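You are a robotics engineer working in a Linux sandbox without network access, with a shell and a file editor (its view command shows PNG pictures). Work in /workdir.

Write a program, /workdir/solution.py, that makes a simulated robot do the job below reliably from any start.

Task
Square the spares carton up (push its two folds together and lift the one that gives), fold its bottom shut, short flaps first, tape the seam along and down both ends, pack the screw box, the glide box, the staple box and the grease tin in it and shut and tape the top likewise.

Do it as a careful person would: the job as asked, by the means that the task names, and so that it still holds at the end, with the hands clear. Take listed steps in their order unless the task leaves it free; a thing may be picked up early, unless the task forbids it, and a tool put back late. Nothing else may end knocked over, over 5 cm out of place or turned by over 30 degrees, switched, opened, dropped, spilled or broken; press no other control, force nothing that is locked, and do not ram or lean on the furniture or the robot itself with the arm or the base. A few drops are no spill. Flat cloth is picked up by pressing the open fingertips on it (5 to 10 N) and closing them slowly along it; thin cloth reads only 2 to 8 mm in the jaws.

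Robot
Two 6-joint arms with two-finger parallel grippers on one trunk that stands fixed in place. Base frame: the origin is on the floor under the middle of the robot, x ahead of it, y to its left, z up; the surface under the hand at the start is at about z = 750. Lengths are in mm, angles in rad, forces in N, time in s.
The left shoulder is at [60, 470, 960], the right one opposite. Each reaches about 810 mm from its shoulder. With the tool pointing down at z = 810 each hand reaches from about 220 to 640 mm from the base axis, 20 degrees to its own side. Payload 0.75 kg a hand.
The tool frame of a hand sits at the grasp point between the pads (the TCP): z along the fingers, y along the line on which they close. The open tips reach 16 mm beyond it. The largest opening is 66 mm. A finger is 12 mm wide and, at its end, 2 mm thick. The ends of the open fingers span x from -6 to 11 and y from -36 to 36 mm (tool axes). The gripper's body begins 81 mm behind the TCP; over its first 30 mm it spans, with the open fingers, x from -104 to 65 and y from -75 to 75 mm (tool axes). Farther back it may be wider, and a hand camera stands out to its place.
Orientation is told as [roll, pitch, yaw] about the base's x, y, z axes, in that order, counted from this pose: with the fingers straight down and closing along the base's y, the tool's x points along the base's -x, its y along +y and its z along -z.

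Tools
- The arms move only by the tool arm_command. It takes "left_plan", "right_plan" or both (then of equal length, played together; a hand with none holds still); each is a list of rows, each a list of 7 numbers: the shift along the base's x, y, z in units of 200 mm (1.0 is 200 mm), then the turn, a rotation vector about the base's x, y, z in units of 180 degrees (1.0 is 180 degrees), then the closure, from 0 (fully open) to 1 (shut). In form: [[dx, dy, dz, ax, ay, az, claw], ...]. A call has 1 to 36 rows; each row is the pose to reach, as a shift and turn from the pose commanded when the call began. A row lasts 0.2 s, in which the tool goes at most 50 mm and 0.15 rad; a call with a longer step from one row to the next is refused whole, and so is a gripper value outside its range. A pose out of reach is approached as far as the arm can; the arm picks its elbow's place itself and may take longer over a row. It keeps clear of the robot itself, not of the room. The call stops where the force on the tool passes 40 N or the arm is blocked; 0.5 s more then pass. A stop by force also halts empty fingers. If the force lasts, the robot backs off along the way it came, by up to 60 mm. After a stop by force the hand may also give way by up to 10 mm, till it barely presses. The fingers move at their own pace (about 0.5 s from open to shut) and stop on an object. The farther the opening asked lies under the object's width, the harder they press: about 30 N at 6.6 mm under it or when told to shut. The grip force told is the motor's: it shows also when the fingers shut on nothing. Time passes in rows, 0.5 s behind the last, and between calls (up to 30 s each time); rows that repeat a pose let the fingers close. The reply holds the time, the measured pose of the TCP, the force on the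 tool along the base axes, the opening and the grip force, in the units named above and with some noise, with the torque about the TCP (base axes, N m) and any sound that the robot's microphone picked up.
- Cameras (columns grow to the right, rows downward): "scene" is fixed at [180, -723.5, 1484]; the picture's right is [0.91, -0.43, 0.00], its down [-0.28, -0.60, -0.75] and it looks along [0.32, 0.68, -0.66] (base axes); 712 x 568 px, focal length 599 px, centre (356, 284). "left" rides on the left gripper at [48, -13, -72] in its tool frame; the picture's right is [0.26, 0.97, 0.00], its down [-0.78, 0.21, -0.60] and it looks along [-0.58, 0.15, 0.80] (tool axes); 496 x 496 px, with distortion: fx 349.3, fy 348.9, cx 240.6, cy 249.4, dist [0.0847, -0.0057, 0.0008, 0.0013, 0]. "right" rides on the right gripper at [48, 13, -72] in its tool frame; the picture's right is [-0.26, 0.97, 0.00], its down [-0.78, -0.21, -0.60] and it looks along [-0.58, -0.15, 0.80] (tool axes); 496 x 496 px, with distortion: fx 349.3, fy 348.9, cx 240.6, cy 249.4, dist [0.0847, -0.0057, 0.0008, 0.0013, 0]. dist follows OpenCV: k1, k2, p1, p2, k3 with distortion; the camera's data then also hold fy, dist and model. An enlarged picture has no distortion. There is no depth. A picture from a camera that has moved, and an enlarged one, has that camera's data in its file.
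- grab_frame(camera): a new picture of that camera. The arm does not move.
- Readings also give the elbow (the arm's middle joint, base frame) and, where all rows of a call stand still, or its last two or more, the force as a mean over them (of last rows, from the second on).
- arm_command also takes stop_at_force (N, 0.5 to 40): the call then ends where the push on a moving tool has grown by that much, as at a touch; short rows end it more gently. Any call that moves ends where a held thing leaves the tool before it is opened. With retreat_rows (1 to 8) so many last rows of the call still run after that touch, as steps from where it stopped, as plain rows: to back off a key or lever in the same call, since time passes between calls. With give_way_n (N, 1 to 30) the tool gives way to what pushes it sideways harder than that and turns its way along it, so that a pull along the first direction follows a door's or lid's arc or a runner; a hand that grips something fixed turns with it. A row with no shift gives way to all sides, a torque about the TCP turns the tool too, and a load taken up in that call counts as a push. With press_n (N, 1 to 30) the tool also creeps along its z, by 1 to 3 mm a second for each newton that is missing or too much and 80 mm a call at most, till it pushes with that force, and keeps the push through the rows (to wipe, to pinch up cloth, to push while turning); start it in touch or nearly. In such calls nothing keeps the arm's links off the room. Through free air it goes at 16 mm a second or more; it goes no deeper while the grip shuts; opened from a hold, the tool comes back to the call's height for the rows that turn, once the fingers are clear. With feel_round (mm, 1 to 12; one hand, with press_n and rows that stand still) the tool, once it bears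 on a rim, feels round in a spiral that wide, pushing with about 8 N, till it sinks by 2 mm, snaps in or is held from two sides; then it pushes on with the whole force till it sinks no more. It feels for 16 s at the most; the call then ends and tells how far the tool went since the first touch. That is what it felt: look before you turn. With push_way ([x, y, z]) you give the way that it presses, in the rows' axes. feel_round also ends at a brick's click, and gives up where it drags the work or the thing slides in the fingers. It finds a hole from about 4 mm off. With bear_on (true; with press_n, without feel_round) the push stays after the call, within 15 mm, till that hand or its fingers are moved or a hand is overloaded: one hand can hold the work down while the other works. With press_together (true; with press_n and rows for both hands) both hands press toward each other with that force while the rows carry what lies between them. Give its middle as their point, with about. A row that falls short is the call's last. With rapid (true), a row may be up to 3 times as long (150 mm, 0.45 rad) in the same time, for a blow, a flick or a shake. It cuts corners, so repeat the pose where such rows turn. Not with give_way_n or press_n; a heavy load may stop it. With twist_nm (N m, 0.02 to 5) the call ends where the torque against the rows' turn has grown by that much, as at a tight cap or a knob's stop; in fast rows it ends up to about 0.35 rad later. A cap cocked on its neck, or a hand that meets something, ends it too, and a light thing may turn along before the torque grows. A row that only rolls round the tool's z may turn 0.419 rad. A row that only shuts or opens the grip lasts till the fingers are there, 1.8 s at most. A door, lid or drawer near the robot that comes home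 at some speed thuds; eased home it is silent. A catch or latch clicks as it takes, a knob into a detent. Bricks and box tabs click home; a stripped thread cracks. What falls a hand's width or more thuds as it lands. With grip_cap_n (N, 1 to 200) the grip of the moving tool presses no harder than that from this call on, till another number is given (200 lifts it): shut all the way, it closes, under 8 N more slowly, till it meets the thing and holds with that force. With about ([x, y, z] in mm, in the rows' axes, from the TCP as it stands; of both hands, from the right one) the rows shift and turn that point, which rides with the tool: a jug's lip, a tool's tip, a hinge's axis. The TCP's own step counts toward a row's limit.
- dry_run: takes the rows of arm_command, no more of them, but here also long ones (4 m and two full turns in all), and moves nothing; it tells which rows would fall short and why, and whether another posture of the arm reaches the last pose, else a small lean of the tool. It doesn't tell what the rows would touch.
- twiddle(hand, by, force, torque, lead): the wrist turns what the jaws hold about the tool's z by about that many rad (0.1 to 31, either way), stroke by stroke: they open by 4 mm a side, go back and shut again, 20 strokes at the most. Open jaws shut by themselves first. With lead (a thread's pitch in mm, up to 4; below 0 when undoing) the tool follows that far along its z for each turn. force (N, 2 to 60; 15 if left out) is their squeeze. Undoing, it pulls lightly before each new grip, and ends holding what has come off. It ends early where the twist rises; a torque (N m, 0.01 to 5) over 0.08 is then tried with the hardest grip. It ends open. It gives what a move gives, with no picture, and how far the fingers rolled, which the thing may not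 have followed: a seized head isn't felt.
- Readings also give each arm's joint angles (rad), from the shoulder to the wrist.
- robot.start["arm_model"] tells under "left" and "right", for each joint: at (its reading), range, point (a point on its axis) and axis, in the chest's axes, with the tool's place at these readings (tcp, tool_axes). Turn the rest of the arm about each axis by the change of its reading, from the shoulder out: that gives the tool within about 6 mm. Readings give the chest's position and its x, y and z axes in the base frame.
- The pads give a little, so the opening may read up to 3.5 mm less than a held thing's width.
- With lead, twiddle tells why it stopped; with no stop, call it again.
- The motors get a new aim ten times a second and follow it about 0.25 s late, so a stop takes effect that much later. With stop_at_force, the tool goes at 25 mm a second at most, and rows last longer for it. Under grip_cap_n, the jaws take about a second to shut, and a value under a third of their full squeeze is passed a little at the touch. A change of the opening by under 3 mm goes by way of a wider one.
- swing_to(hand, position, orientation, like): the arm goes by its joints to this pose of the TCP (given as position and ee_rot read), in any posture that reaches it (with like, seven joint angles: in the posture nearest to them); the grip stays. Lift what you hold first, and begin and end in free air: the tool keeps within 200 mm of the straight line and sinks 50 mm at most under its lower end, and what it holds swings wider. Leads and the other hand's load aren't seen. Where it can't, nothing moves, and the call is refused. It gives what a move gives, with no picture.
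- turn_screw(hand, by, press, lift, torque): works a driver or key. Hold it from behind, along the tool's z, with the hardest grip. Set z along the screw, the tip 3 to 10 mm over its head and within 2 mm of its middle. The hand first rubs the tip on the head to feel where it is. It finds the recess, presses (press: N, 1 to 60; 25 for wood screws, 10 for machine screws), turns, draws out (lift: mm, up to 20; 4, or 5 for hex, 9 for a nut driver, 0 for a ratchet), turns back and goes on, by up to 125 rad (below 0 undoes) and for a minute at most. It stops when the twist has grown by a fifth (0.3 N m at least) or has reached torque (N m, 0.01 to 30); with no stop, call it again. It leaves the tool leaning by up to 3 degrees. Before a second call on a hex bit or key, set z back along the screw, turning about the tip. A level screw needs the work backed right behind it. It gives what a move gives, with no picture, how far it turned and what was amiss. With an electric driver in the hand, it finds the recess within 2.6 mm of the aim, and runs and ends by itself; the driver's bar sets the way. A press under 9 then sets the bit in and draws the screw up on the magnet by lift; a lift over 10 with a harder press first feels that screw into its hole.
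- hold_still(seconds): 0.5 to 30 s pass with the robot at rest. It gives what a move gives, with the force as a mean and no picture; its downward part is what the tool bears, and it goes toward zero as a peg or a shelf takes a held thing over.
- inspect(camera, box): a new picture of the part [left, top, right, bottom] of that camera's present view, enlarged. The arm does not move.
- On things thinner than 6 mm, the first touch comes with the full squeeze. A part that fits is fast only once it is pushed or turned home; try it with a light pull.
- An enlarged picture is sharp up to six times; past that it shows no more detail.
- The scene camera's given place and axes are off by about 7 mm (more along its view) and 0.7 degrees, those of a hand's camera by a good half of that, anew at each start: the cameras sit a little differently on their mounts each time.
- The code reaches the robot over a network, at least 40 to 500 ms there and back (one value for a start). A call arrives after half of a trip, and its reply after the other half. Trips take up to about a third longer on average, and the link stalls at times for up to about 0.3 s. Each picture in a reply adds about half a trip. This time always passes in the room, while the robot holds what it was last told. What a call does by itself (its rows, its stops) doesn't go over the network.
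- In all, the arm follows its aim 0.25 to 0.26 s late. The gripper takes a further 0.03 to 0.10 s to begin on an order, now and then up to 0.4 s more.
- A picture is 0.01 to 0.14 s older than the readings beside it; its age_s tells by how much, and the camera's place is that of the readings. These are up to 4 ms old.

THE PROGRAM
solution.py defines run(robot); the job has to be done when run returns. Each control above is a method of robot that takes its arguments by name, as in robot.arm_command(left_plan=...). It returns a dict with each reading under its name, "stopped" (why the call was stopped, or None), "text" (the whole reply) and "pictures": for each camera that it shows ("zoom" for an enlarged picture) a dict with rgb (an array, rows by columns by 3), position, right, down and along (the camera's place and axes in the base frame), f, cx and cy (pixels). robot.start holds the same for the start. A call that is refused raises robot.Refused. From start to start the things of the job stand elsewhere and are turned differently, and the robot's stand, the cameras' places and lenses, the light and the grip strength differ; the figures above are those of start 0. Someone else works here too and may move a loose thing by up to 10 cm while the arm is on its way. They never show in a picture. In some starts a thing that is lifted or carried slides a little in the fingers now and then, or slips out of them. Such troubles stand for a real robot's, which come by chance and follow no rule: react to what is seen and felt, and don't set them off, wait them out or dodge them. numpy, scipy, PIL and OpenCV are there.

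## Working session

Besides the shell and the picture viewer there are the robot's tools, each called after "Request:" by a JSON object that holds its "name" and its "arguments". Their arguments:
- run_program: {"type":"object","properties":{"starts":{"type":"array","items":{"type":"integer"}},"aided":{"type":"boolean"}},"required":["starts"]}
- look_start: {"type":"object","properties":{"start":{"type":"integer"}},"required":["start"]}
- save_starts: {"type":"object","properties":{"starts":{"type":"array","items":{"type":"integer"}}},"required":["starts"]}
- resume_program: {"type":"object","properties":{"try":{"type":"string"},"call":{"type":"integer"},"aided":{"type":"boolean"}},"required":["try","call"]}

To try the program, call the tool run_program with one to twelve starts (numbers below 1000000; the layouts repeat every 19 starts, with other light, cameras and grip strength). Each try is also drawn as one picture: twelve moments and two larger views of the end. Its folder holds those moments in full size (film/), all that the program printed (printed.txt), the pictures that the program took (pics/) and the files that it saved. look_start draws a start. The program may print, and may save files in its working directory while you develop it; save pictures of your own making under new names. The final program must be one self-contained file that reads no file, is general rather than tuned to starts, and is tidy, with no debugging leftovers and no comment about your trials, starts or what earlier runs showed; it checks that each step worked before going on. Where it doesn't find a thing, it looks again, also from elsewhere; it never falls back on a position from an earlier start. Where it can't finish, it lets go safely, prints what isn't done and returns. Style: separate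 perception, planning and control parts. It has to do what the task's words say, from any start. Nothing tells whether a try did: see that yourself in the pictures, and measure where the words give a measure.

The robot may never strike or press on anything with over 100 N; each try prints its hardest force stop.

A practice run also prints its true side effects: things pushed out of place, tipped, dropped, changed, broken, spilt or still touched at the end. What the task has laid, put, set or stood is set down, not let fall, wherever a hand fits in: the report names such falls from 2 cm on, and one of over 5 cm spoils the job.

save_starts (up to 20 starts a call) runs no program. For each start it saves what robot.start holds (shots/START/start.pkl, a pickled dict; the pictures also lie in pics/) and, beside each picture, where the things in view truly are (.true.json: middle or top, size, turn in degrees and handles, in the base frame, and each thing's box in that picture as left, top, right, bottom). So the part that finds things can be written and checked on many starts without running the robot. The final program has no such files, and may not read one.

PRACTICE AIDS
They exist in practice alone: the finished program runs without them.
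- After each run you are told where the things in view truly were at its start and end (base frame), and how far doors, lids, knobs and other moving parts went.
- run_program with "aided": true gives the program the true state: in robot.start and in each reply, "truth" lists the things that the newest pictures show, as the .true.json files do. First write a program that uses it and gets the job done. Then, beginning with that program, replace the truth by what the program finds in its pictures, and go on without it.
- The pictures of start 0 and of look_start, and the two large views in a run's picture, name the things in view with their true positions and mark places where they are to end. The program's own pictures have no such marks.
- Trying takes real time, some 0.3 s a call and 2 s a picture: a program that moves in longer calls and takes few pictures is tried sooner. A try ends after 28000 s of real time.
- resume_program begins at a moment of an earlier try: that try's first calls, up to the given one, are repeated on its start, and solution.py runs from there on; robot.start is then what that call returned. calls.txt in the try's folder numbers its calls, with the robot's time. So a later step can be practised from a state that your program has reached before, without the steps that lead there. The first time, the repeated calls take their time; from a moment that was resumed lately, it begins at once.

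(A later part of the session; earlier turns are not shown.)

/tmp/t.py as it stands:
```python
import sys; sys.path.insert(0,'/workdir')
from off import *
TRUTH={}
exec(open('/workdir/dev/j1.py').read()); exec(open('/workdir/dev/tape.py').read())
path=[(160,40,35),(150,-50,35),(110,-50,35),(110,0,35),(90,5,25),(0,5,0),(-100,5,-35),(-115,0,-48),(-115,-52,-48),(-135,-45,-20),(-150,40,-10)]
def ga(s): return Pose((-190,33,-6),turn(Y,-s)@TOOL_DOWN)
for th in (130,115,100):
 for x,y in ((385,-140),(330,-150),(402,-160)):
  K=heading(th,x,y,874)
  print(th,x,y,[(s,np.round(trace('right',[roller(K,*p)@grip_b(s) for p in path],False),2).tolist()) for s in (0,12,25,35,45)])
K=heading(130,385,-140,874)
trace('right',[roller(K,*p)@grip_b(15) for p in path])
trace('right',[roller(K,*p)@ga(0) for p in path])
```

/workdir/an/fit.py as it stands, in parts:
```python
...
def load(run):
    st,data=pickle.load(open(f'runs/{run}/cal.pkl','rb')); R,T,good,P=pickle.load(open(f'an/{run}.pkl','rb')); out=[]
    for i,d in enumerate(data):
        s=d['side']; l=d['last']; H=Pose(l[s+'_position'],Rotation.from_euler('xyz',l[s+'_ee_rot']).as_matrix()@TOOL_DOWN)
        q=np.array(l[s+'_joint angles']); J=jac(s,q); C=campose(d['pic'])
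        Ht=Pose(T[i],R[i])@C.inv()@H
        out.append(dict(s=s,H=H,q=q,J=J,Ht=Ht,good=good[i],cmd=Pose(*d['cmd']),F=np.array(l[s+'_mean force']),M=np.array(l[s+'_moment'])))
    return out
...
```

```bash
cd /workdir; cat src/e_arms.py src/f_plan.py
```

```text
# ======================================================================================
# Control: arms and cameras
# ======================================================================================

class Arms:
    """Moves the hands in true coordinates: undoes the zero errors and the joints' lag, and makes the rows."""

    LAG = 6.3e-5  # rad by which a rising joint trails its command, for each mm of lever on it

    def __init__(self, robot):
        self.robot, self.last = robot, robot.start
        self.calibration = Calibration(robot.start)
        self.sent, self.aim, self.rising, self.lead, self.flipped = {}, {}, {}, {}, {}
        self.claw = {s: 0.0 for s in SIDES}
        self.heard = ''
        for side in SIDES:
            self._rest(side)

    def _rest(self, side):
        self.sent[side] = read_pose(self.last, side)
        self.aim[side] = joint_angles(self.last, side)
        self.rising[side], self.lead[side], self.flipped[side] = np.zeros(2), np.zeros(6), self.aim[side][4] < 0

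    def pose(self, side):
        return forward(side, joint_angles(self.last, side) + self.calibration.zero(side))

    def command(self, side):
        return forward(side, self.aim[side] + self.calibration.zero(side))

    def opening(self, side):
        return self.last[side + '_opening']

    def force(self, side):
        return np.array(self.last.get(side + '_mean force', self.last[side + '_ft_force']))

    def look(self, camera, box=None):
        if box is None:
            data = self.robot.grab_frame(camera=camera)['pictures'][camera]
        else:
            data = self.robot.inspect(camera=camera, box=[int(b) for b in box])['pictures']['zoom']
        picture = Picture(data, camera, self.flipped.get(camera, False))
        picture.eye = self.calibration.eye(picture)
        return picture

    def swing(self, side, pose, flipped=False):
        """Goes by the joints, and so gives the command a known value."""
        joints = posture(side, pose, flipped) - self.calibration.zero(side)
        goal = forward(side, joints)
        angles = Rotation.from_matrix(goal.R @ TOOL_DOWN).as_euler('xyz')
        self.last = self.robot.swing_to(hand=side, position=goal.p.tolist(), orientation=angles.tolist(),
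                                        like=np.insert(joints, 2, 0).tolist())
        self._rest(side)
        if not self.last['stopped']:
            self.sent[side], self.aim[side] = goal, joints

    def _lead_rising_joints(self, side, pose):
        """The command that takes the hand on to this pose."""
        q = posture(side, pose, self.flipped[side]) - self.calibration.zero(side)
        self.rising[side] = np.clip(self.rising[side] - (q - self.aim[side])[1:3] / 0.004, 0, 1)
        self.aim[side] = q
        lever = (pose.p - 110 * pose.R[:, 2] - SHOULDER[side])[:2] @ vec(math.cos(q[0]), END[side] * math.sin(q[0]))
        levers = vec(lever, lever - 59.5 * math.cos(q[1]) - 300 * math.sin(q[1]))
        return forward(side, q - np.r_[0, self.LAG * levers * self.rising[side], 0, 0, 0])

    @staticmethod
    def _divide(ways, step, twist):
        """Cuts ways of equal length, each with its start, into even steps."""
        steps = {s: [] for s in ways}
        for i in range(len(next(iter(ways.values()))) - 1):
            gaps = [way[i].gap(way[i + 1]) for way in ways.values()]
            n = max(1, math.ceil(max(max(d / step, a / twist) for d, a in gaps)))
            for side, way in ways.items():
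                steps[side] += [way[i].toward(way[i + 1], (k + 1) / n) for k in range(n)]
        return steps

    def move(self, left=None, right=None, step=36.0, twist=0.125, claw=None, hold=0, **options):
        """Both hands pass their way points together. Returns False where the call was stopped."""
        ways = {s: [w] if isinstance(w, Pose) else list(w) for s, w in zip(SIDES, (left, right)) if w is not None}
        self.lead.update({s: np.zeros(6) for s in ways})
        self.claw.update(claw or {})
        for side in claw or {}:
            ways.setdefault(side, [self.command(side)])
        count = max(len(way) for way in ways.values())
        rows = self._divide({s: [self.command(s)] + way + way[-1:] * (count - len(way)) for s, way in ways.items()}, step, twist)
        rows = self._divide({s: [self.sent[s]] + [self._lead_rising_joints(s, pose) for pose in r] for s, r in rows.items()}, 49, 0.148)
        rows = {s: r + r[-1:] * hold for s, r in rows.items()}
        while next(iter(rows.values())):
            n = min(next((k for k, pose in enumerate(r[:36]) if self.sent[s].gap(pose)[1] > 2.9), 36) for s, r in rows.items())
            self.last = self.robot.arm_command(**{s + '_plan': [self._row(s, pose) for pose in r[:n]] for s, r in rows.items()}, **options)
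            self.heard += ' '.join(line for line in self.last['text'].split('\n') if line.startswith('heard'))
            if self.last['stopped'] or any('out of reach' in key for key in self.last):
                for side in rows:
                    self._rest(side)
                return False
            self.sent.update({s: r[:n][-1] for s, r in rows.items()})
            rows = {s: r[n:] for s, r in rows.items()}
        return True

    def _row(self, side, pose):
        base = self.sent[side]
        return [*((pose.p - base.p) / 200).tolist(), *(rotvec(pose.R @ base.R.T) / math.pi).tolist(), float(self.claw[side])]

    def go(self, side, way, **options):
        return self.move(**{side: way}, **options)

    def grip(self, side, closure, **options):
        return self.move(claw={side: closure}, **options)

    def reach(self, left=None, right=None, **options):
        """Goes through free air with an even run of the wrists."""
        goals = {s: goal for s, goal in zip(SIDES, (left, right)) if goal}
        return self.move(**{s: by_joints(s, self.command(s), goal, self.flipped[s]) for s, goal in goals.items()}, **options)

    def track(self, left=None, right=None, gain=0.9, most=45.0, again=0, tol=2.0, free=None, **options):
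        """Passes the way points under load: each one is led by what the readings have lagged so far."""
        ways = {s: [w] if isinstance(w, Pose) else list(w) for s, w in zip(SIDES, (left, right)) if w is not None}
        count = len(next(iter(ways.values())))
        lead = {s: self.lead[s] for s in ways}
        for i in range(count + again):
            aims = {s: w[min(i, count - 1)] for s, w in ways.items()}
            if not self.move(**{s: Pose(q.p + lead[s][:3], spin(lead[s][3:]) @ q.R) for s, q in aims.items()}, **options):
                return False
            worst = 0
            for s, q in aims.items():
                now = self.pose(s)
                miss = q.p - now.p
                if free is not None:
                    miss -= free * (miss @ free)
                new = lead[s] + gain * np.r_[miss, 0.7 * rotvec(q.R @ now.R.T)]
                new[:3] *= min(1, most / np.linalg.norm(new[:3]))
                new[3:] *= min(1, 0.15 / np.linalg.norm(new[3:]))
                self.lead[s], lead[s], worst = new, new, max(worst, np.linalg.norm(miss))
            if i >= count - 1 and worst < tol:
                break
        return True


SURVEY = [(0.8, -0.05, 2.1, -1.35, 0.55, -0.55), (1.0, -0.5, 2.35, -1.35, 0.55, -1.65), (0.75, 0.15, 1.2, -0.5, 1.45, -2.05),
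          (0.65, 0.4, 0.85, -0.05, 1.9, 0.35), (0.25, -0.2, 2.1, 1.1, 1.1, 0.25), (0.2, 0.45, 1.15, 1.2, 1.65, 1.15),
          (-0.65, -0.25, 2.2, 1.15, 1.2, 2.25), (-0.45, 0.2, 1.45, 1.1, 1.75, 0.7)]


def survey(arms):
    pictures = []
    for side in SIDES:
        arms.swing(side, forward(side, SURVEY[0]))
    for joints in SURVEY:
        arms.reach(*(forward(side, joints) for side in SIDES), hold=1)
        pictures += [arms.look(side) for side in SIDES]
    pictures.append(arms.look('scene'))
    return pictures, arms.calibration.fit(pictures)


# ======================================================================================
# Planning: hand poses for each step
# ======================================================================================

HAND_POINTS = np.array([(x, y, z) for x in (-33, 0, 38) for y in np.linspace(-75, 75, 9) for z in (-78, -103)]
                       + [(65, y, z) for y in (-25, 0, 25) for z in (-72, -95)]
                       + [(-108, y, z) for y in (-25, 25) for z in (-100, -143)]
                       + [(x, y, z) for x in (-35, 35) for y in (-35, 35) for z in (-140, -200, -240)], float)


def clearance(pose, things, points=HAND_POINTS):
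    """How far the hand's body keeps from these things."""
    gaps = [np.abs(thing.pose.inv() @ (pose @ points)) - thing.size / 2 for thing in things]
    return min([(np.linalg.norm(np.maximum(d, 0), axis=1) + np.minimum(d.max(1), 0)).min() for d in gaps], default=99)


class Folds:
    """The two fingertips at the folds of the flat carton, whose frame lies under the middle of its front wall.

    The shut left hand leans away from its fold. The open right hand pushes with its far finger, and has the
    near one over the carton."""

    LEFT, RIGHT = -110.0, 260.0
    RIGHT_TIP = vec(3, -33, 16)

    def __init__(self, flat, things):
        self.flat, self.along, self.across = flat, flat.R[:, 0], flat.R[:, 1]
        self.floor = {'left': 0.0, 'right': 0.0}

        def cost(choice):
            self.lean, self.swing, self.line = choice
            pose = self.left(self.LEFT - 8, 2)
            return (400 * max(0, 0.1 - leeway('left', pose)) + max(0, 12 - clearance(pose, things))
                    + 0.2 * self.lean + 0.1 * self.swing - 0.03 * self.line)

        choices = [(lean, swing, line) for lean in (20, 24, 28, 32) for swing in (0, 12, 25) for line in (0, -15, -30)]
        self.lean, self.swing, self.line = min(choices, key=cost)

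    @property
    def left_tip(self):
        return vec(9 if self.swing else 3, -2, 16)

    def left(self, a, z, more_lean=0):
        R = turn(Z, self.swing) @ turn(self.across, -self.lean - more_lean) @ aim(-Z, -self.along)
        return tool_with(self.left_tip, self.flat @ (a, self.line, z + self.floor['left']), R)

    def right(self, a, z, lean=22):
        R = turn(self.across, lean) @ aim(-Z, -self.along)
        return tool_with(self.RIGHT_TIP, self.flat @ (a, self.line, z + self.floor['right']), R)

    def corner(self, angle, push, press=0.0, rise=0.0):
        """The right fingertip in the upper right corner when the end walls stand at this angle, pushing left and down."""
        share = np.clip((angle - 40) / 38, 0, 1)
        pose = self.right(LENGTH / 2 + WIDTH * cos(angle), CARD + WIDTH * sin(angle) - 1.5 * share + rise, 22 - 16 * share)
        return pushing('right', pose, -push * self.along - press * Z, self.RIGHT_TIP)

    def span(self, left, right):
        """The line from the left fingertip to the right one, in the carton's axes."""
        return (right @ self.RIGHT_TIP - left @ self.left_tip) @ self.flat.R


class Clasp:
    """Both open hands with their fingertips on the carton's end walls, wrists flipped.

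    The hands stand out from the walls toward the slant: 0 is up, and below 0 toward the robot."""

    EDGE, LEAN = vec(-3, 0, 16), 32

    def __init__(self, slant, spot):
        self.outward, self.spot = vec(0, sin(slant), cos(slant)), vec(0, *spot)

    def hand(self, side, gap=0):
        inward = -END[side] * X
        R = aim(inward * cos(self.LEAN) - self.outward * sin(self.LEAN), np.cross(self.outward, inward))
        return tool_with(self.EDGE, self.spot - (LENGTH / 2 + CARD + gap) * inward, R)

    def hands(self, carton, gap=0):
        return [carton @ self.hand(side, gap) for side in SIDES]

    def pressing(self, carton, force):
        return [pushing(side, carton @ self.hand(side), -END[side] * force * carton.R[:, 0], self.EDGE) for side in SIDES]

    def hardship(self, carton, things):
        """Grows where the hands come near the table, these things or the ends of their reach."""
        return sum(300 * max(0, 0.2 - leeway(side, pose, True)) + max(0, 18 - clearance(pose, things))
                   + max(0, TABLE + 18 - (pose @ HAND_POINTS)[:, 2].min())
                   for gap in (0, 25) for side, pose in zip(SIDES, self.hands(carton, gap)))


class Bench:
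    """The free strip of the table, known from where the flat carton lay."""

    WORK_YAW = -50

    def __init__(self, flat):
        self.middle = flat.p[0]
        self.work_x = np.clip(self.middle - 30, 330, 402)
        self.rolling = level(np.clip(self.middle + 25, 360, 400), -135, TABLE + 168, -92)

    def work_places(self, z):
        """The seam points at the left shoulder: so the right arm can take the tape gun over both ends."""
        return [level(self.work_x, y, z, self.WORK_YAW) for y in (-150, -175, -200)]

    def resting_places(self, z):
        return [level(self.work_x, y, z, yaw) for yaw in (-70, -88) for y in (-140, -170, -200)]

    def is_work_place(self, box):
        return abs(box.p[0] - self.work_x) < 16 and -220 < box.p[1] < -125 and abs(box.yaw - self.WORK_YAW) < 6


class Carrying:
    """The way of the clasped carton to the best of some goals. With a place to roll at, its near side comes to the top."""

    def __init__(self, start, goals, things, rolling=None):
        self.start, self.rolling = start, rolling
        spot = (-15, 30) if abs(start.p[2] - MIDDLE['lying']) < 12 else (-25 if rolling else 0, 10)
        costs = {}
        for j, slant in enumerate((-45, -55, -35, -65) if rolling else (-35, -45, -25)):
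            clasp = Clasp(slant, spot)
            first = clasp.hardship(start, things)
            for i, goal in enumerate(goals):
                costs[clasp, goal] = 2 * (i + j) + first + clasp.hardship(self.rolled(goal, 1), things)
        self.clasp, self.goal = min(costs, key=costs.get)
        self.cost = costs[self.clasp, self.goal]
        self.end = self.rolled(self.goal, 1)

    def rolled(self, pose, share):
        return Pose(pose.p, pose.R @ turn(X, -90 * share)) if self.rolling else pose

    def over(self):
        height = self.rolling.p[2] if self.rolling else self.start.p[2] + 15
        first, last = (pose + (height - pose.p[2]) * Z for pose in (self.start, self.end))
        rolls = [self.rolled(self.rolling, share) for share in np.linspace(0, 1, 7)] if self.rolling else []
        corners = [self.start, first, *rolls, last]
        return [a.toward(b, share) for a, b in zip(corners, corners[1:])
                for share in np.linspace(0, 1, 2 + int(a.gap(b)[1] / 0.1 + a.gap(b)[0] / 60))[1:]]

    def down(self):
        return [self.over()[-1].toward(self.end, share) for share in (0.3, 0.6, 0.85, 1)]


def finger(box, side, at, lean, roll=0, tip=0, swing=0, tilt=0):
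    """A fingertip over the standing carton, the hand leaning back over its own end.

    The place is given toward the hand's own end, toward its own long flap (left: far, right: near) and up from the
    walls' middle. Unrolled, the jaws close across the seam; tip picks the finger of open jaws."""
    end = END[side]
    inward = -end * turn(Z, swing) @ box.R[:, 0]
    R = aim(inward * sin(lean) - Z * cos(lean), np.cross(Z, inward)) @ turn(Z, roll) @ turn(Y, -tilt)
    return tool_with((3, tip, 16), box @ (end * at[0], -end * at[1], at[2]), R)


def on_short_flap(box, side, a, z, lean, tip=33):
    """Jaws that close along the seam, with the inner fingertip, or the middle of both, at this place."""
    return finger(box, side, (a, -16, z), lean, 90, tip, 0, 12)


def on_long_flap(box, side, angle, radius=62):
    """The shut hand where it bends its long flap to this angle."""
    return finger(box, side, (-6 + max(angle, 0) / 6, 77 - radius * sin(angle), 50 + radius * cos(angle)), 50)
```

```bash
cd /workdir; cat src/g_job.py dev/dbg.py dev/t.py dev/x1.py
```

```text
# ======================================================================================
# Control: the steps of the job
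# ======================================================================================

class Job:
    def __init__(self, arms, sight):
        self.arms, self.sight = arms, sight

    def together(self, way, **options):
        """Moves both hands through these pairs of poses."""
        return self.arms.move(*zip(*way), **options)

    def feel_table(self, folds):
        """Finds the table beside each fold with the fingertip."""
        arms = self.arms
        arms.move(folds.left(folds.LEFT - 12, 22), folds.right(folds.RIGHT + 12, 22), step=25)
        height, felt = {'left': 7.5, 'right': 6.7}, {}
        for _ in range(7):
            goals = {'left': folds.left(folds.LEFT - 12, height['left']), 'right': folds.right(folds.RIGHT + 12, height['right'])}
            arms.move(**{side: goals[side] for side in SIDES if side not in felt}, step=4, hold=1)
            for side in set(SIDES) - set(felt):
                held_up = arms.pose(side).p[2] - goals[side].p[2]
                if held_up > 2.5:
                    felt[side] = height[side] + held_up - (1.5 if side == 'left' else 0.7)
                height[side] -= 3
            if len(felt) == 2:
                folds.floor = felt; log('floor', felt)
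                return
        raise Trouble('the table was not felt beside the carton')

    def lift_fold(self, folds, higher):
        """Pushes the folds together and lifts the right one. Tells whether the carton has begun to open."""
        arms, push = self.arms, 15.0
        arms.reach(folds.left(folds.LEFT - 14, 150), folds.right(folds.RIGHT + 14, 150), claw={'left': 1, 'right': 0})
        self.feel_table(folds)
        arms.move(folds.left(folds.LEFT - 12, 12), folds.right(folds.RIGHT + 12, 20), step=10)
        arms.track(folds.left(folds.LEFT - 7, 2.8), folds.right(folds.RIGHT + 7, 9 + higher), again=4, tol=0.9, gain=0.7, step=5)
        left, right = arms.command('left') + 7 * folds.along, arms.command('right') - 7 * folds.along

        def pair(force, rise=0.0):
            shorter = WIDTH - math.sqrt(WIDTH ** 2 - rise ** 2)
            return (pushing('left', left, force * folds.along - force / 10 * Z, folds.left_tip),
                    pushing('right', right + rise * Z - shorter * folds.along, -force * folds.along, folds.RIGHT_TIP))

        arms.move(left, right, step=3)
        self.together([pair(force) for force in np.linspace(0, push, 7)], step=8, hold=2); dbg(self, folds, 'push')
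        flat = folds.span(arms.pose('left'), arms.pose('right'))
        rises = (3, 6, 9, 12, 16, 22, 30, 38, 46, 54, 62)
        self.together([pair(push, rise) for rise in rises], step=9, hold=1)
        lifted = folds.span(arms.pose('left'), arms.pose('right')) - flat
        expected = math.sqrt(max(WIDTH ** 2 - (lifted[2] + 5) ** 2, 0)) - WIDTH
        log('flat', r1(flat), 'lifted', r1(lifted), 'expected %.1f' % expected)
        if flat[0] > folds.RIGHT - folds.LEFT - 12 and -8 < lifted[0] - expected < 4.5:
            return True
        self.together([pair(push, 30), pair(push, 8), pair(push / 2), pair(0)], step=9)
        self.together([(left - 15 * folds.along + rise * Z, right + 15 * folds.along + rise * Z) for rise in (5, 150)])
        return False

    def overbend(self, folds):
        """Takes the end walls far past square, since they spring back."""
        arms = self.arms
        pushes = [(d, np.interp(d, (28, 70), (13, 4.5))) for d in range(30, 80, 4)]
        self.together([(pushing('left', folds.left(folds.LEFT, 3, max(0, d - 40) / 4), push * folds.along, folds.left_tip),
                        folds.corner(d, push)) for d, push in pushes], step=10); dbg(self, folds, '78')
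        arms.go('right', [folds.corner(78, 5, press) for press in (6, 11, 15)], step=4, hold=1); dbg(self, folds, 'press')
        arms.go('left', [folds.left(folds.LEFT - 20, 40, 10), folds.left(folds.LEFT - 150, 230, 10)])
        arms.go('right', [folds.corner(d, np.interp(d, (90, 115), (5, 2)), np.interp(d, (100, 125), (15, 6))) for d in range(81, 136, 3)], step=10, hold=2); dbg(self, folds, '135')
        arms.go('right', [folds.corner(d, 0, 0, 141 - d) for d in range(135, 85, -9)], step=14)

    def carry(self, way):
        """Clasps the carton by its end walls and sets it down elsewhere, or rolled over by a quarter."""
        arms, clasp, start, force = self.arms, way.clasp, way.start, 12.0
        for side, pose in zip(SIDES, clasp.hands(start, 50)):
            arms.swing(side, pose + 110 * Z, flipped=True)
        self.together([[pose + 40 * Z for pose in clasp.hands(start, 30)], clasp.hands(start, 18)], claw={'left': 0, 'right': 0})
        arms.track(*clasp.hands(start, 8), again=1, step=10); tips(arms, start, 'near')
        self.together([clasp.pressing(start, f) for f in np.linspace(0, force, 6)], step=8, hold=1); tips(arms, start, 'pressed')
        self.together([clasp.pressing(pose, force) for pose in way.over()], step=24, twist=0.09)
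        self.together([clasp.pressing(pose, force) for pose in way.down()], step=12, hold=1)
        end = way.end; tips(arms, end, 'down')
        self.together([clasp.pressing(end, f) for f in np.linspace(force, 0, 4)] + [clasp.hands(end, 25)], step=10)
        self.together([[pose + 110 * Z for pose in clasp.hands(end, 50)]])

    def fold_short_flaps(self, box):
        """Pushes each short flap down inside and pinches it toward its wall, so that it springs back to level."""
        arms = self.arms
        for side in SIDES:
            arms.swing(side, on_short_flap(box, side, 160, 170, 32))
        arms.move(claw={'left': 0, 'right': 0})
        way = [(135, 108, 30), (100, 106, 28), (70, 92, 24), (66, 60, 18), (66, 8, 15)]
        arms.track(*([on_short_flap(box, side, *point) for point in way] for side in SIDES), step=14); look(self, box, 'short', 33)
        arms.move(*(on_short_flap(box, side, 107, 0, 14, 0) for side in SIDES), step=8, claw={'left': 0.72, 'right': 0.72}, hold=3); look(self, box, 'pinch')
        arms.move(*(on_short_flap(box, side, 72, 25, 15) for side in SIDES), step=10, claw={'left': 0, 'right': 0})
        arms.move(*([on_short_flap(box, side, 72, 75, 24), on_short_flap(box, side, 85, 150, 34)] for side in SIDES), step=30); look(self, box, 'up')

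    def fold_long_flaps(self, box):
        """Bends both long flaps in at once, so that the pushes cancel."""
        arms = self.arms
        arms.reach(*(on_long_flap(box, side, -26) + 60 * Z for side in SIDES), claw={'left': 1, 'right': 1})
        arms.track(*(on_long_flap(box, side, -22) for side in SIDES), again=1)
        for top in (35, 70, 105):
            arms.move(*([on_long_flap(box, side, angle) for angle in range(top - 35, top + 1, 7)] for side in SIDES), step=10, hold=1); look(self, box, 'long')
        arms.move(*(finger(box, side, (25, 30, 130), 50) for side in SIDES), step=20, hold=1); look(self, box, 'off')


import pickle
LOG = open('log.txt', 'w')
def log(*a):
    print(*a, file=LOG, flush=True)
def r1(v):
    return np.round(np.asarray(v, float), 1).tolist()
def r0(v):
    return ','.join('%d' % round(x) for x in v)
def note(A, tag, sides=SIDES):
    r = A.last
    s = '%s t=%.0f' % (tag, r['t'])
    for h in sides:
        m, c = A.pose(h), A.command(h)
        s += ' | %s p=%s e=%s a=%.1f F=%s o=%.1f' % (h[0], r0(m.p), r0(m.p - c.p), np.degrees(m.gap(c)[1]), r0(A.force(h)), A.opening(h))
    log(s)
TRUTH = {}
def snap(A, tag='', cam='scene', box=None):
    pic = A.look(cam, box); r = Ear.last
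    snap.n = getattr(snap, 'n', 0) + 1
    cv2.imwrite('v%02d_%s.jpg' % (snap.n, tag), pic.rgb[:, :, ::-1], [1, 92])
    now = {t['name'].replace('spares carton ', ''): t for t in r.get('truth', [])}
    s = ' '.join('%s=%.0f' % (''.join(w[0] for w in n.split()), t['now']) for n, t in sorted(now.items()) if 'now' in t and (abs(t['now']) > 4 and 'flap' in n or n == 'left wall'))
    for n in ('spares carton', 'red tape gun'):
        if n in now: s += ' | %s %s y%d t%s' % (n[-3:], r0(now[n]['centre']), now[n]['yaw'], now[n]['tilt'])
    log('  snap', snap.n, tag, s)
    return pic
def around(A, p, r):
    c = around.cam; u, v = c.project(p); k = c.focal[0] * r / np.linalg.norm(p - c.eye.p)
    return [max(0, u - k), max(0, v - k * .8), min(712, u + k), min(568, v + k * .8)]
def begin(robot, errors=None):
    E = Ear(robot); E.start = dict(robot.start)
    if 'left_position' not in E.start: E.start.update(robot.hold_still(seconds=.5))
    if 'left' not in E.start.get('pictures', {}) or 'right' not in E.start['pictures']:
        E.start['pictures'] = {s: robot.grab_frame(camera=s)['pictures'][s] for s in SIDES}
    A = Ear.A = Arms(E)
    Ear.take(robot.start)
    if errors is not None:
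        A.calibration.errors = np.array(errors)
    pickle.dump(E.start, open('start.pkl', 'wb'))
    A.claw = {s: 0.0 if A.opening(s) > 60 else 1.0 for s in SIDES}
    around.cam = A.look('scene')
    return A
class Ear:
    def __init__(self, robot): self.r = robot; self.start = robot.start; self.Refused = robot.Refused
    @staticmethod
    def take(r): TRUTH.update({t['name'].replace('spares carton ', ''): t for t in r.get('truth', [])})
    def __getattr__(self, name):
        f = getattr(self.r, name)
        def call(**k):
            out = Ear.last = f(**k); Ear.take(out)
            rec = {a: b for a, b in out.items() if a != 'text'}
            if 'pictures' in rec: rec['pictures'] = {n: {**p, 'rgb': cv2.imencode('.png', p['rgb'])[1]} for n, p in rec['pictures'].items()}
            with open('rec.pkl', 'ab') as fh:
                pickle.dump((name, k, rec, {s: (c.p, c.R) for s, c in Ear.A.sent.items()}, Ear.A.calibration.errors), fh)
            for l in out['text'].split('\n'):
                if l.startswith('heard'): log('      ~', '%.1f' % out['t'], l)
            if out.get('stopped'): log('      ! stopped', str(out['stopped'])[:90])
            if any('out of reach' in key for key in out): log('      ! out of reach')
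            return out
        return call
def flat_truth():
    c = TRUTH['spares carton']; return level(*c['centre'][:2], TABLE, c['yaw'])
def box_truth():
    c = TRUTH['spares carton']; a = turn(Z, c['yaw']) @ X
    lw = TRUTH['left wall']; d = vec(*lw['centre']) - vec(*c['centre'])
    if d @ a > 0: a = -a
    n = np.cross(Z, a); n *= np.sign(n @ d)
    t = lw['now']
    p = vec(*c['centre']) + 76.75 * (n * sin(t) + a * cos(t))
    return Pose(p, np.column_stack([a, np.cross(Z, a), Z]))
def kpose(K): return '%s yaw %.0f' % (r0(K.p), K.yaw)
def calibrated(robot):
    A = begin(robot); pics, doubt = survey(A); log('CAL %.2f' % doubt, np.round(A.calibration.errors, 5).tolist()); around.cam = pics[-1]
    return A
def tips(A, K, tag):
    log('   ', tag, 't=%.0f' % A.last['t'], [r0(K.inv() @ (A.pose(s) @ vec(-3, 0, 16))) for s in SIDES], [r0(A.force(s) @ K.R) for s in SIDES])
def things_truth():
    return [Thing(n, level(*TRUTH[n]['centre'], TRUTH[n]['yaw']), TRUTH[n]['size']) for n in ('screw box', 'glide box', 'staple box', 'grease tin') if n in TRUTH]
def tube_truth(A):
    snap(A, 'look')
    c, l = vec(*TRUTH['spares carton']['centre']), TRUTH['left wall']
    p = (c + vec(*TRUTH['back wall']['centre'])) / 2
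    a = vec(*TRUTH['right wall']['centre']) - vec(*l['centre'])
    K = level(*p, bearing(a)); log('   tube', kpose(K), 'wall', l['now'], 'tilt', TRUTH['spares carton']['tilt'])
    return K
def dbg(J, F, tag):
    A = J.arms; snap(A, tag, box=around(A, F.flat @ vec(20, 0, 60), 290))
    log('     tips', r0(F.flat.inv() @ (A.pose('left') @ F.left_tip)), r0(F.flat.inv() @ (A.pose('right') @ F.RIGHT_TIP)), 'F', r0(A.force('left') @ F.flat.R), r0(A.force('right') @ F.flat.R))
def look(J, K, tag, y=0, cam='scene'):
    A = J.arms; snap(A, tag, cam, box=around(A, K.p + vec(0, 0, 50), 220) if cam == 'scene' else None)
    log('     tips', [r0(K.inv() @ (A.pose(s) @ vec(3, y, 16))) for s in SIDES], 'F', [r0(A.force(s) @ K.R) for s in SIDES], 'o', r0([A.opening(s) for s in SIDES]))
def goals(x0, z): return [level(np.clip(x0 - 15, 335, 410) - dx, y, z, yaw) for y in (-140, -165, -190, -215) for dx, yaw in ((0, -90), (15, -82))]
def squared(A, J):
    for higher in (0, -1.2, 1.2, 0):
        F = Folds(flat_truth(), things_truth())
        if J.lift_fold(F, higher): break
        snap(A, 'fail')
    else: raise Trouble('flat')
    J.overbend(F); return tube_truth(A)
def run(robot):
    A = calibrated(robot); J = Job(A, None); C = flat_truth(); B = Bench(C); log(kpose(C))
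    K = squared(A, J)
    J.carry(Carrying(K, B.resting_places(874), things_truth(), B.rolling)); K = tube_truth(A)
    J.carry(Carrying(K, B.work_places(874), things_truth())); K = tube_truth(A); log('want', B.work_x)
    J.fold_short_flaps(K); K = tube_truth(A)
    J.fold_long_flaps(K); K = tube_truth(A)
```

```bash
cd /workdir; cat dev/tape.py dev/k7.py dev/gunlib.py; cat lib.py b.sh l.sh v.sh; head -3 runs/057*/log.txt
```

```text
def gun(p, n, d, phi):
    c, s = math.cos(math.radians(phi)), math.sin(math.radians(phi))
    Xg = -n * c + d * s; Yg = -n * s - d * c
    return Pose(p, np.column_stack([Xg, Yg, np.cross(Xg, Yg)]))
def grip_b(s): return Pose((-200, 33, -4), turn(Y, -s) @ turn(Z, 180) @ TOOL_DOWN)
def roller(K, a, z, lean, w=0):
    """z: height of the roller's middle over the top; lean > 0 has the handle toward the right end."""
    return gun(K @ vec(a, w, 51.5 + z), Z, -K.R[:, 0], lean)
def reach(A, side, pose, **o):
    return A.go(side, by_joints(side, A.cmd[side], pose), **o)
def gun_true(A, K, H):
    g = TRUTH['red tape gun']; G = A.pose('right') @ H.inv()
    c, h = G.inv() @ vec(*g['centre']) - vec(-141.5, 50.5, 0), G.inv() @ vec(*g['handles'][0]) - vec(-234.5, 33, 0)
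    log('    read roller', r0(K.inv() @ G.p - vec(0, 0, 51.5)), 'true~', r0(K.inv() @ (G @ (c + (c - h) * 1.5)) - vec(0, 0, 51.5)), 'centre', r0(c), 'handle', r0(h), 'M', r1(A.last['right_moment']))
def hold_seam(A, K):
    reach(A, 'left', finger(K, 'left', (25, 0, 135), 44), claw={'left': 0})
    A.track(left=[finger(K, 'left', (25, 0, z), 44) for z in (120, 80, 55)], step=12, free=Z)
    A.go('left', A.cmd['left'] - 32 * Z, step=10, hold=1); note(A, 'hold', ['left']); tiplog(A, K)
def take_gun(A, G):
    P = G @ grip_b(8)
    reach(A, 'right', P + 120 * Z, claw={'right': 0})
    A.track(right=[P + 45 * Z, P + 15 * Z, P], step=12, again=1)
    A.grip('right', 1, hold=5, grip_cap_n=12); note(A, 'grip', ['right'])
    C = A.cmd['right']; nose = G @ vec(0, 0, -29)
    A.go('right', [Pose(C.turned(G.R[:, 1], d, nose).p, C.R) for d in (15, 30, 45)] + [Pose(C.turned(G.R[:, 1], 45, nose).p + 50 * Z, C.R)], step=15, hold=3); note(A, 'droop', ['right'])
    A.grip('right', 1, hold=3, grip_cap_n=200); note(A, 'firm', ['right'])
def true_gun(A, H):
    from scipy.optimize import least_squares
    g = TRUTH['red tape gun']; G = A.pose('right') @ H.inv()
    def make(x): return Pose(G.p + x[:3], Rotation.from_rotvec(x[3:] / 100).as_matrix() @ G.R)
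    def res(x):
        T = make(x); yaw = math.radians(g['yaw'])
        return np.r_[T @ vec(-141.5, 50.5, 0) - g['centre'], T @ vec(-234.5, 33, 0) - g['handles'][0], math.degrees(math.acos(T.R[2, 2])) - g['tilt'],
                     57 * (T.R[1, 0] * math.cos(yaw) - T.R[0, 0] * math.sin(yaw)), x[3:] * .03]
    return make(least_squares(res, np.zeros(6)).x)
def gun_log(A, K, H):
    T = K.inv() @ true_gun(A, H); z = T.R[:, 2]
    log('    TRUE roller', r0(T.p - vec(0, 0, 51.5)), 'lean %.0f yaw %.1f tilt %.1f' % (math.degrees(math.atan2(-T.R[0, 0], -T.R[2, 0])), math.degrees(math.asin(z[0])), math.degrees(math.asin(z[2]))), 'read', r0(K.inv() @ (A.pose('right') @ H.inv()).p - vec(0, 0, 51.5)))
def run(robot):
    A = begin(robot); A.claw = {'left': 0, 'right': 1}
    K = box_frame(); log(kpose(K)); box = around(A, K.p + vec(0, 0, 30), 220)
    H = Pose((-3, -2, -8)) @ grip_b(50); u = K.R[:, 0]
    def go(ws, free=None, pic=True, fix=False, **o):
        nonlocal H
        ok = A.track(right=[roller(K, *w) @ H for w in ws], free=free, step=10, **o); note(A, str(ws[-1]), ['right'])
        if pic: snap(A, 'go', box=box); gun_log(A, K, H)
        if fix: H = true_gun(A, H).inv() @ A.pose('right')
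        assert ok
    go([(150, -20, 38), (142, -58, 38)], again=1, fix=True)
    go([(142, -60, 38)], again=2, pic=False)
    go([(115, -60, 38), (95, -60, 38)], u)
    go([(95, -40, 38), (95, -15, 38), (100, 5, 38)], u)
    go([(112, 22, 35), (108, 38, 32)], u)
    go([(88, 36, 28)], again=1)
    go([(88, 5, 25), (85, -12, 25)], Z)
    snap(A, 'cam', 'left')
    go([(70, -12, 20), (45, -12, 12), (25, -12, 8)], Z)
    snap(A, 'cam', 'left')
    A.go('left', [A.pose('left') + 30 * Z, finger(K, 'left', (75, 45, 100), 45, 0, 0, -40), finger(K, 'left', (70, 60, 75), 45, 0, 0, -60)], claw={'left': 1})
    A.track(left=[finger(K, 'left', (70, 60, z), 45, 0, 0, -60) for z in (70, 55)], step=12, free=Z)
    A.go('left', A.cmd['left'] - 32 * Z, step=10, hold=1); note(A, 'hold', ['left']); tiplog(A, K); snap(A, 'side', box=box)
    go([(0, -12, 0), (-30, -12, -10), (-60, -12, -20), (-90, -12, -30)], Z)
    go([(-112, -8, -42), (-122, -10, -48)], Z)
    go([(-112, -22, -48), (-100, -35, -48)], u)
    go([(-98, -62, -48)], u)
    go([(-105, -62, -32), (-125, -55, -15)], u)
    go([(-155, -20, -15), (-150, 50, -5)])
def gun(p,n,d,phi):
    c,s=math.cos(math.radians(phi)),math.sin(math.radians(phi))
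    Xg=-n*c+d*s; Yg=-n*s-d*c
    return Pose(p,np.column_stack([Xg,Yg,np.cross(Xg,Yg)]))
GA=Pose((-190,33,-6),turn(Y,-35)@TOOL_DOWN)
GP=Pose((-190,33,-6),turn(Y,-31)@TOOL_DOWN)
def frame():
    c = TRUTH['spares carton']
    return Pose([c['centre'][0], c['centre'][1], TABLE], turn(Z, c['yaw']))
def gunlog(A):
    g = TRUTH['red tape gun']; G = A.pose('right') @ GA.inv()
    log('   gun centre', r0(G.inv() @ vec(*g['centre']) - vec(-141.5, 50.5, 0)), 'handle', r0(G.inv() @ vec(*g['handles'][0]) - vec(-234.5, 33, 0)), {k: v for k, v in g.items() if k not in ('name', 'centre', 'handles', 'size', 'box', 'foot_top_z')}, 'M', r1(A.last['right_moment']))
def pick_gun(A, G):
    P = G @ GP
    A.go('right', [P + 120 * Z, P + 50 * Z], hold=1); A.settle('right', P + 50 * Z)
    A.go('right', A.cmd['right'] - 50 * Z, step=12, hold=1); A.settle('right', P, 2)
    A.grip('right', 1, hold=4); note(A, 'grip', ['right'])
    A.go('right', P + 80 * Z, step=12, hold=1); note(A, 'up', ['right'])
import os; os.environ['OMP_NUM_THREADS']=os.environ['OPENBLAS_NUM_THREADS']='1'
import glob,pickle,json,time,sys
for f in sorted(glob.glob('/workdir/src/*.py')): exec(compile(open(f).read(),f,'exec'))
np.set_printoptions(precision=2,suppress=True,linewidth=200)
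def trace(side, ways, show=True, n=8, flipped=False):
    q0=None; worst=9; fast=0
    for i,(a,b) in enumerate(zip(ways[:1]+ways[:-1],ways)):
        for s in np.linspace(0,1,n+1)[1:]:
            P=a.toward(b,s); q=posture(side,P,flipped)
            if q0 is not None: fast=max(fast,np.abs(q-q0).max())
            q0=q; worst=min(worst,leeway(side,P,flipped))
        if show: print(i,P.p.round(),round(stretch(side,P)),q)
    return round(worst,2),round(fast,2)
def grid(ims,cols,h=None,out='/workdir/view/a.png'):
    h=h or ims[0].shape[0]; ims=[cv2.resize(i,(int(i.shape[1]*h/i.shape[0]),h),interpolation=cv2.INTER_AREA if i.shape[0]>h else cv2.INTER_CUBIC) for i in ims]
    rows=[np.hstack(ims[i:i+cols]) for i in range(0,len(ims),cols)]; W=max(r.shape[1] for r in rows)
    cv2.imwrite(out,np.vstack([np.pad(r,((0,0),(0,W-r.shape[1]),(0,0))) for r in rows])[:,:,::-1])
def records(run):
    out=[]; fh=open(glob.glob(f'/workdir/runs/{run}*/rec.pkl')[0],'rb')
    while True:
        try: out.append(pickle.load(fh))
        except EOFError: return out
def pictures(run):
    out=[]; R=records(run); C=Calibration(pickle.load(open(glob.glob(f'/workdir/runs/{run}*/start.pkl')[0],'rb'))); C.errors=R[-1][4]
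    flip={}
    for name,k,r,sent,err in R:
        if 'left_joint angles' in r: flip={s:joint_angles(r,s)[4]<0 for s in SIDES}
        for n,p in r.get('pictures',{}).items():
            P=Picture({**p,'rgb':cv2.imdecode(p['rgb'],1)},k['camera'],flip.get(k['camera'],False)); P.hand=None; P.eye=C.eye(P); P.reply=r; P.cal=C
            P.truth={t['name'].replace('spares carton ', ''): t for t in r.get('truth', [])}; out.append(P)
    return out
#!/bin/bash
cd /workdir; cat src/*.py dev/dbg.py "$@" > solution.py; python3 -m py_compile solution.py
#!/bin/bash
# l.sh [lines] : logs of the last run, all starts
cd /workdir; n=$(ls runs | tail -1 | cut -d_ -f1); for d in runs/${n}_*; do echo "== $d $(tail -1 $d/calls.txt | cut -c1-30)"; grep -v '^CAL' $d/log.txt | tail -n ${1:-999} | cut -c1-${W:-170}; tail -n 4 $d/printed.txt | cut -c1-200; done; date
#!/bin/bash
# v.sh cols height [glob] : log and sheet of the last run
cd /workdir; d=${D:-$(ls -d runs/* | tail -1)}; echo $d; cat $d/log.txt | cut -c1-${W:-330}; tail -n 8 $d/printed.txt | cut -c1-300
rm -f view/a.png; f=$(ls $d/${3:-v*}.jpg 2>/dev/null); [ -n "$f" ] && python3 sheet.py ${1:-4} ${2:-380} $f; date
==> runs/057_start3/log.txt <==
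CAL 0.70 [-0.03116, 6e-05, 0.00137, 0.04718, 0.04098, 0.00616, -1.45747, -1.02282, -2.85704, -0.00068, -0.00227, -0.00126, 0.0111, 0.00426, -0.00264, 0.00238, -0.01788, 0.07342, 5.67014, -2.41342, 2.3945, -0.00521, 0.00018, -0.00081, 2.65512, 4.87017, 13.06769, -0.00502, -0.0165, -0.0008]
350,-94,750 yaw -89
floor {'left': np.float64(-2.71997721455989), 'right': np.float64(-0.42729066128697446)}

==> runs/057_start6/log.txt <==
CAL 0.73 [-0.01697, -0.01125, 0.00333, 0.01628, 0.02305, 0.00437, -1.47577, 3.15749, -13.33942, 0.00111, 0.00178, 0.00183, 0.02615, -0.00311, -0.00659, -0.04821, -0.01874, -0.04166, -3.50786, 0.54028, -0.70083, 0.00373, -0.00176, -0.00063, 1.90778, -0.66462, 1.40949, -0.01146, -0.00186, -0.01072]
429,-200,750 yaw -90
floor {'left': np.float64(4.782162247136512), 'right': np.float64(2.3764750563518646)}
```

View /workdir/start0/pics/000_scene.png

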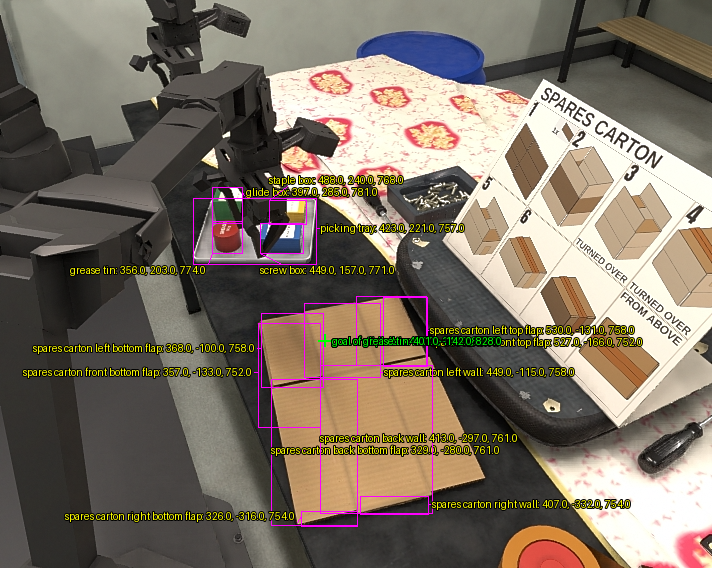

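```bash
cd /workdir; cat an/lay.py; cat an/seat.py; python3 - <<'E'
import json,glob
for i in range(19):
    T={}
    for f in glob.glob(f'shots/{i}/pics/*.true.json'):
        d=json.load(open(f))
        d=d if isinstance(d,list) else d.get('things',d)
        for t in d: T[t['name']]=t
    g=T.get('red tape gun'); c=T['spares carton']
    print(i,c['centre'],c['yaw'],g and (g['centre'],g['yaw'],g['handles']), [ (n,t['centre']) for n,t in T.items() if 'leaf' in n or 'sheet' in n or 'instr' in n])
print(list(T))
E
```

```text
exec(open('/workdir/lib.py').read())
LAY=[]
for n in range(19):
    T={}
    for f in glob.glob(f'shots/{n}/pics/*.true.json'):
        j=json.load(open(f)); j=j if isinstance(j,list) else j.get('things',j)
        T.update({t['name'].replace('spares carton ',''):t for t in j})
    if 'spares carton' not in T: T['spares carton']=dict(centre=[445,-66,752],yaw=-93)
    LAY.append(T)
SIZE={'screw box':(75,50,35),'glide box':(70,52,55),'staple box':(80,45,28),'grease tin':(52,52,40)}
HANDPTS=np.array([(x,y,z) for x in (-33,0,38) for y in np.linspace(-75,75,9) for z in (-78,-103)]+[(65,y,z) for y in (-25,0,25) for z in (-72,-95)]+[(-108,y,z) for y in (-25,25) for z in (-100,-143)]+[(x,y,z) for x in (-35,35) for y in (-35,35) for z in (-140,-200,-240)])
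def item_clear(T,P,extra=()):
    pts=P@np.vstack([HANDPTS,*extra]); best=999
    for n,s in SIZE.items():
        t=T[n]; q=level(*t['centre'],t['yaw']).inv()@pts; d=np.abs(q)-np.array(t['size'])/2
        best=min(best,(np.linalg.norm(np.maximum(d,0),axis=1)+np.minimum(d.max(1),0)).min())
    return best
if __name__=='__main__' and len(sys.argv)>1:
  print(LAY[0]['glide box'],LAY[0]['picking tray'])
  for n,T in enumerate(LAY):
    c=T['spares carton']; C=level(*c['centre'][:2],750,c['yaw']); u,v=C.R[:,0],C.R[:,1]; out=[]
    for t in (30,25,20):
        P=tool_with(vec(3,-2,16),C@vec(-118,0,0),turn(v,-t)@aim(-Z,-u)); out.append('%4.0f %4.0f |'%(item_clear(T,P),stretch('left',P)))
    g=T.get('red tape gun'); s=T.get('screw'); l=T.get('carton leaflet')
    print(n,c['centre'][:2],c['yaw'],*out,'lw',(C.inv()@T['left wall']['centre']).round() if 'left wall' in T else '', 'gun',g and (g['centre'],g['yaw']),'tray',T['picking tray']['centre'][:2],T['picking tray']['yaw'],'leaf',l and l['centre'][:2])
exec(open('/workdir/lib.py').read())
out=[]
for run in ('057_start3','056_start0'):
    P=pictures(run); p=[q for q in P if q.camera=='scene'][1]
    for z in (750,821):
        xs=np.arange(850,100,-1.25); ys=np.arange(450,-700,-1.25)
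        g=np.stack([*np.meshgrid(xs,ys,indexing='ij'),np.full((len(xs),len(ys)),z)],-1)
        uv=p.project(g).astype(np.float32); im=cv2.remap(p.rgb,uv[...,0],uv[...,1],cv2.INTER_LINEAR)
        im=(255*(im/255)**.6).astype(np.uint8)
        for x in range(200,850,100): cv2.line(im,(0,int((850-x)/1.25)),(im.shape[1],int((850-x)/1.25)),(0,255,0),1); cv2.putText(im,str(x),(2,int((850-x)/1.25)-2),0,.5,(0,255,0))
        for y in range(-600,450,200): cv2.line(im,(int((450-y)/1.25),0),(int((450-y)/1.25),im.shape[0]),(0,255,0),1); cv2.putText(im,str(y),(int((450-y)/1.25)+2,14),0,.5,(0,255,0))
        out.append(im)
grid(out,2,480)
0 [442.0, -150.0, 752.0] -101.0 None []
1 [429.0, -150.0, 752.0] -90.0 None []
2 [341.0, 27.0, 752.0] -91.0 None []
3 [350.0, -94.0, 752.0] -89.0 None []
4 [407.0, -150.0, 752.0] -100.0 None []Traceback (most recent call last):
  File "<stdin>", line 8, in <module>
KeyError: 'spares carton'
```

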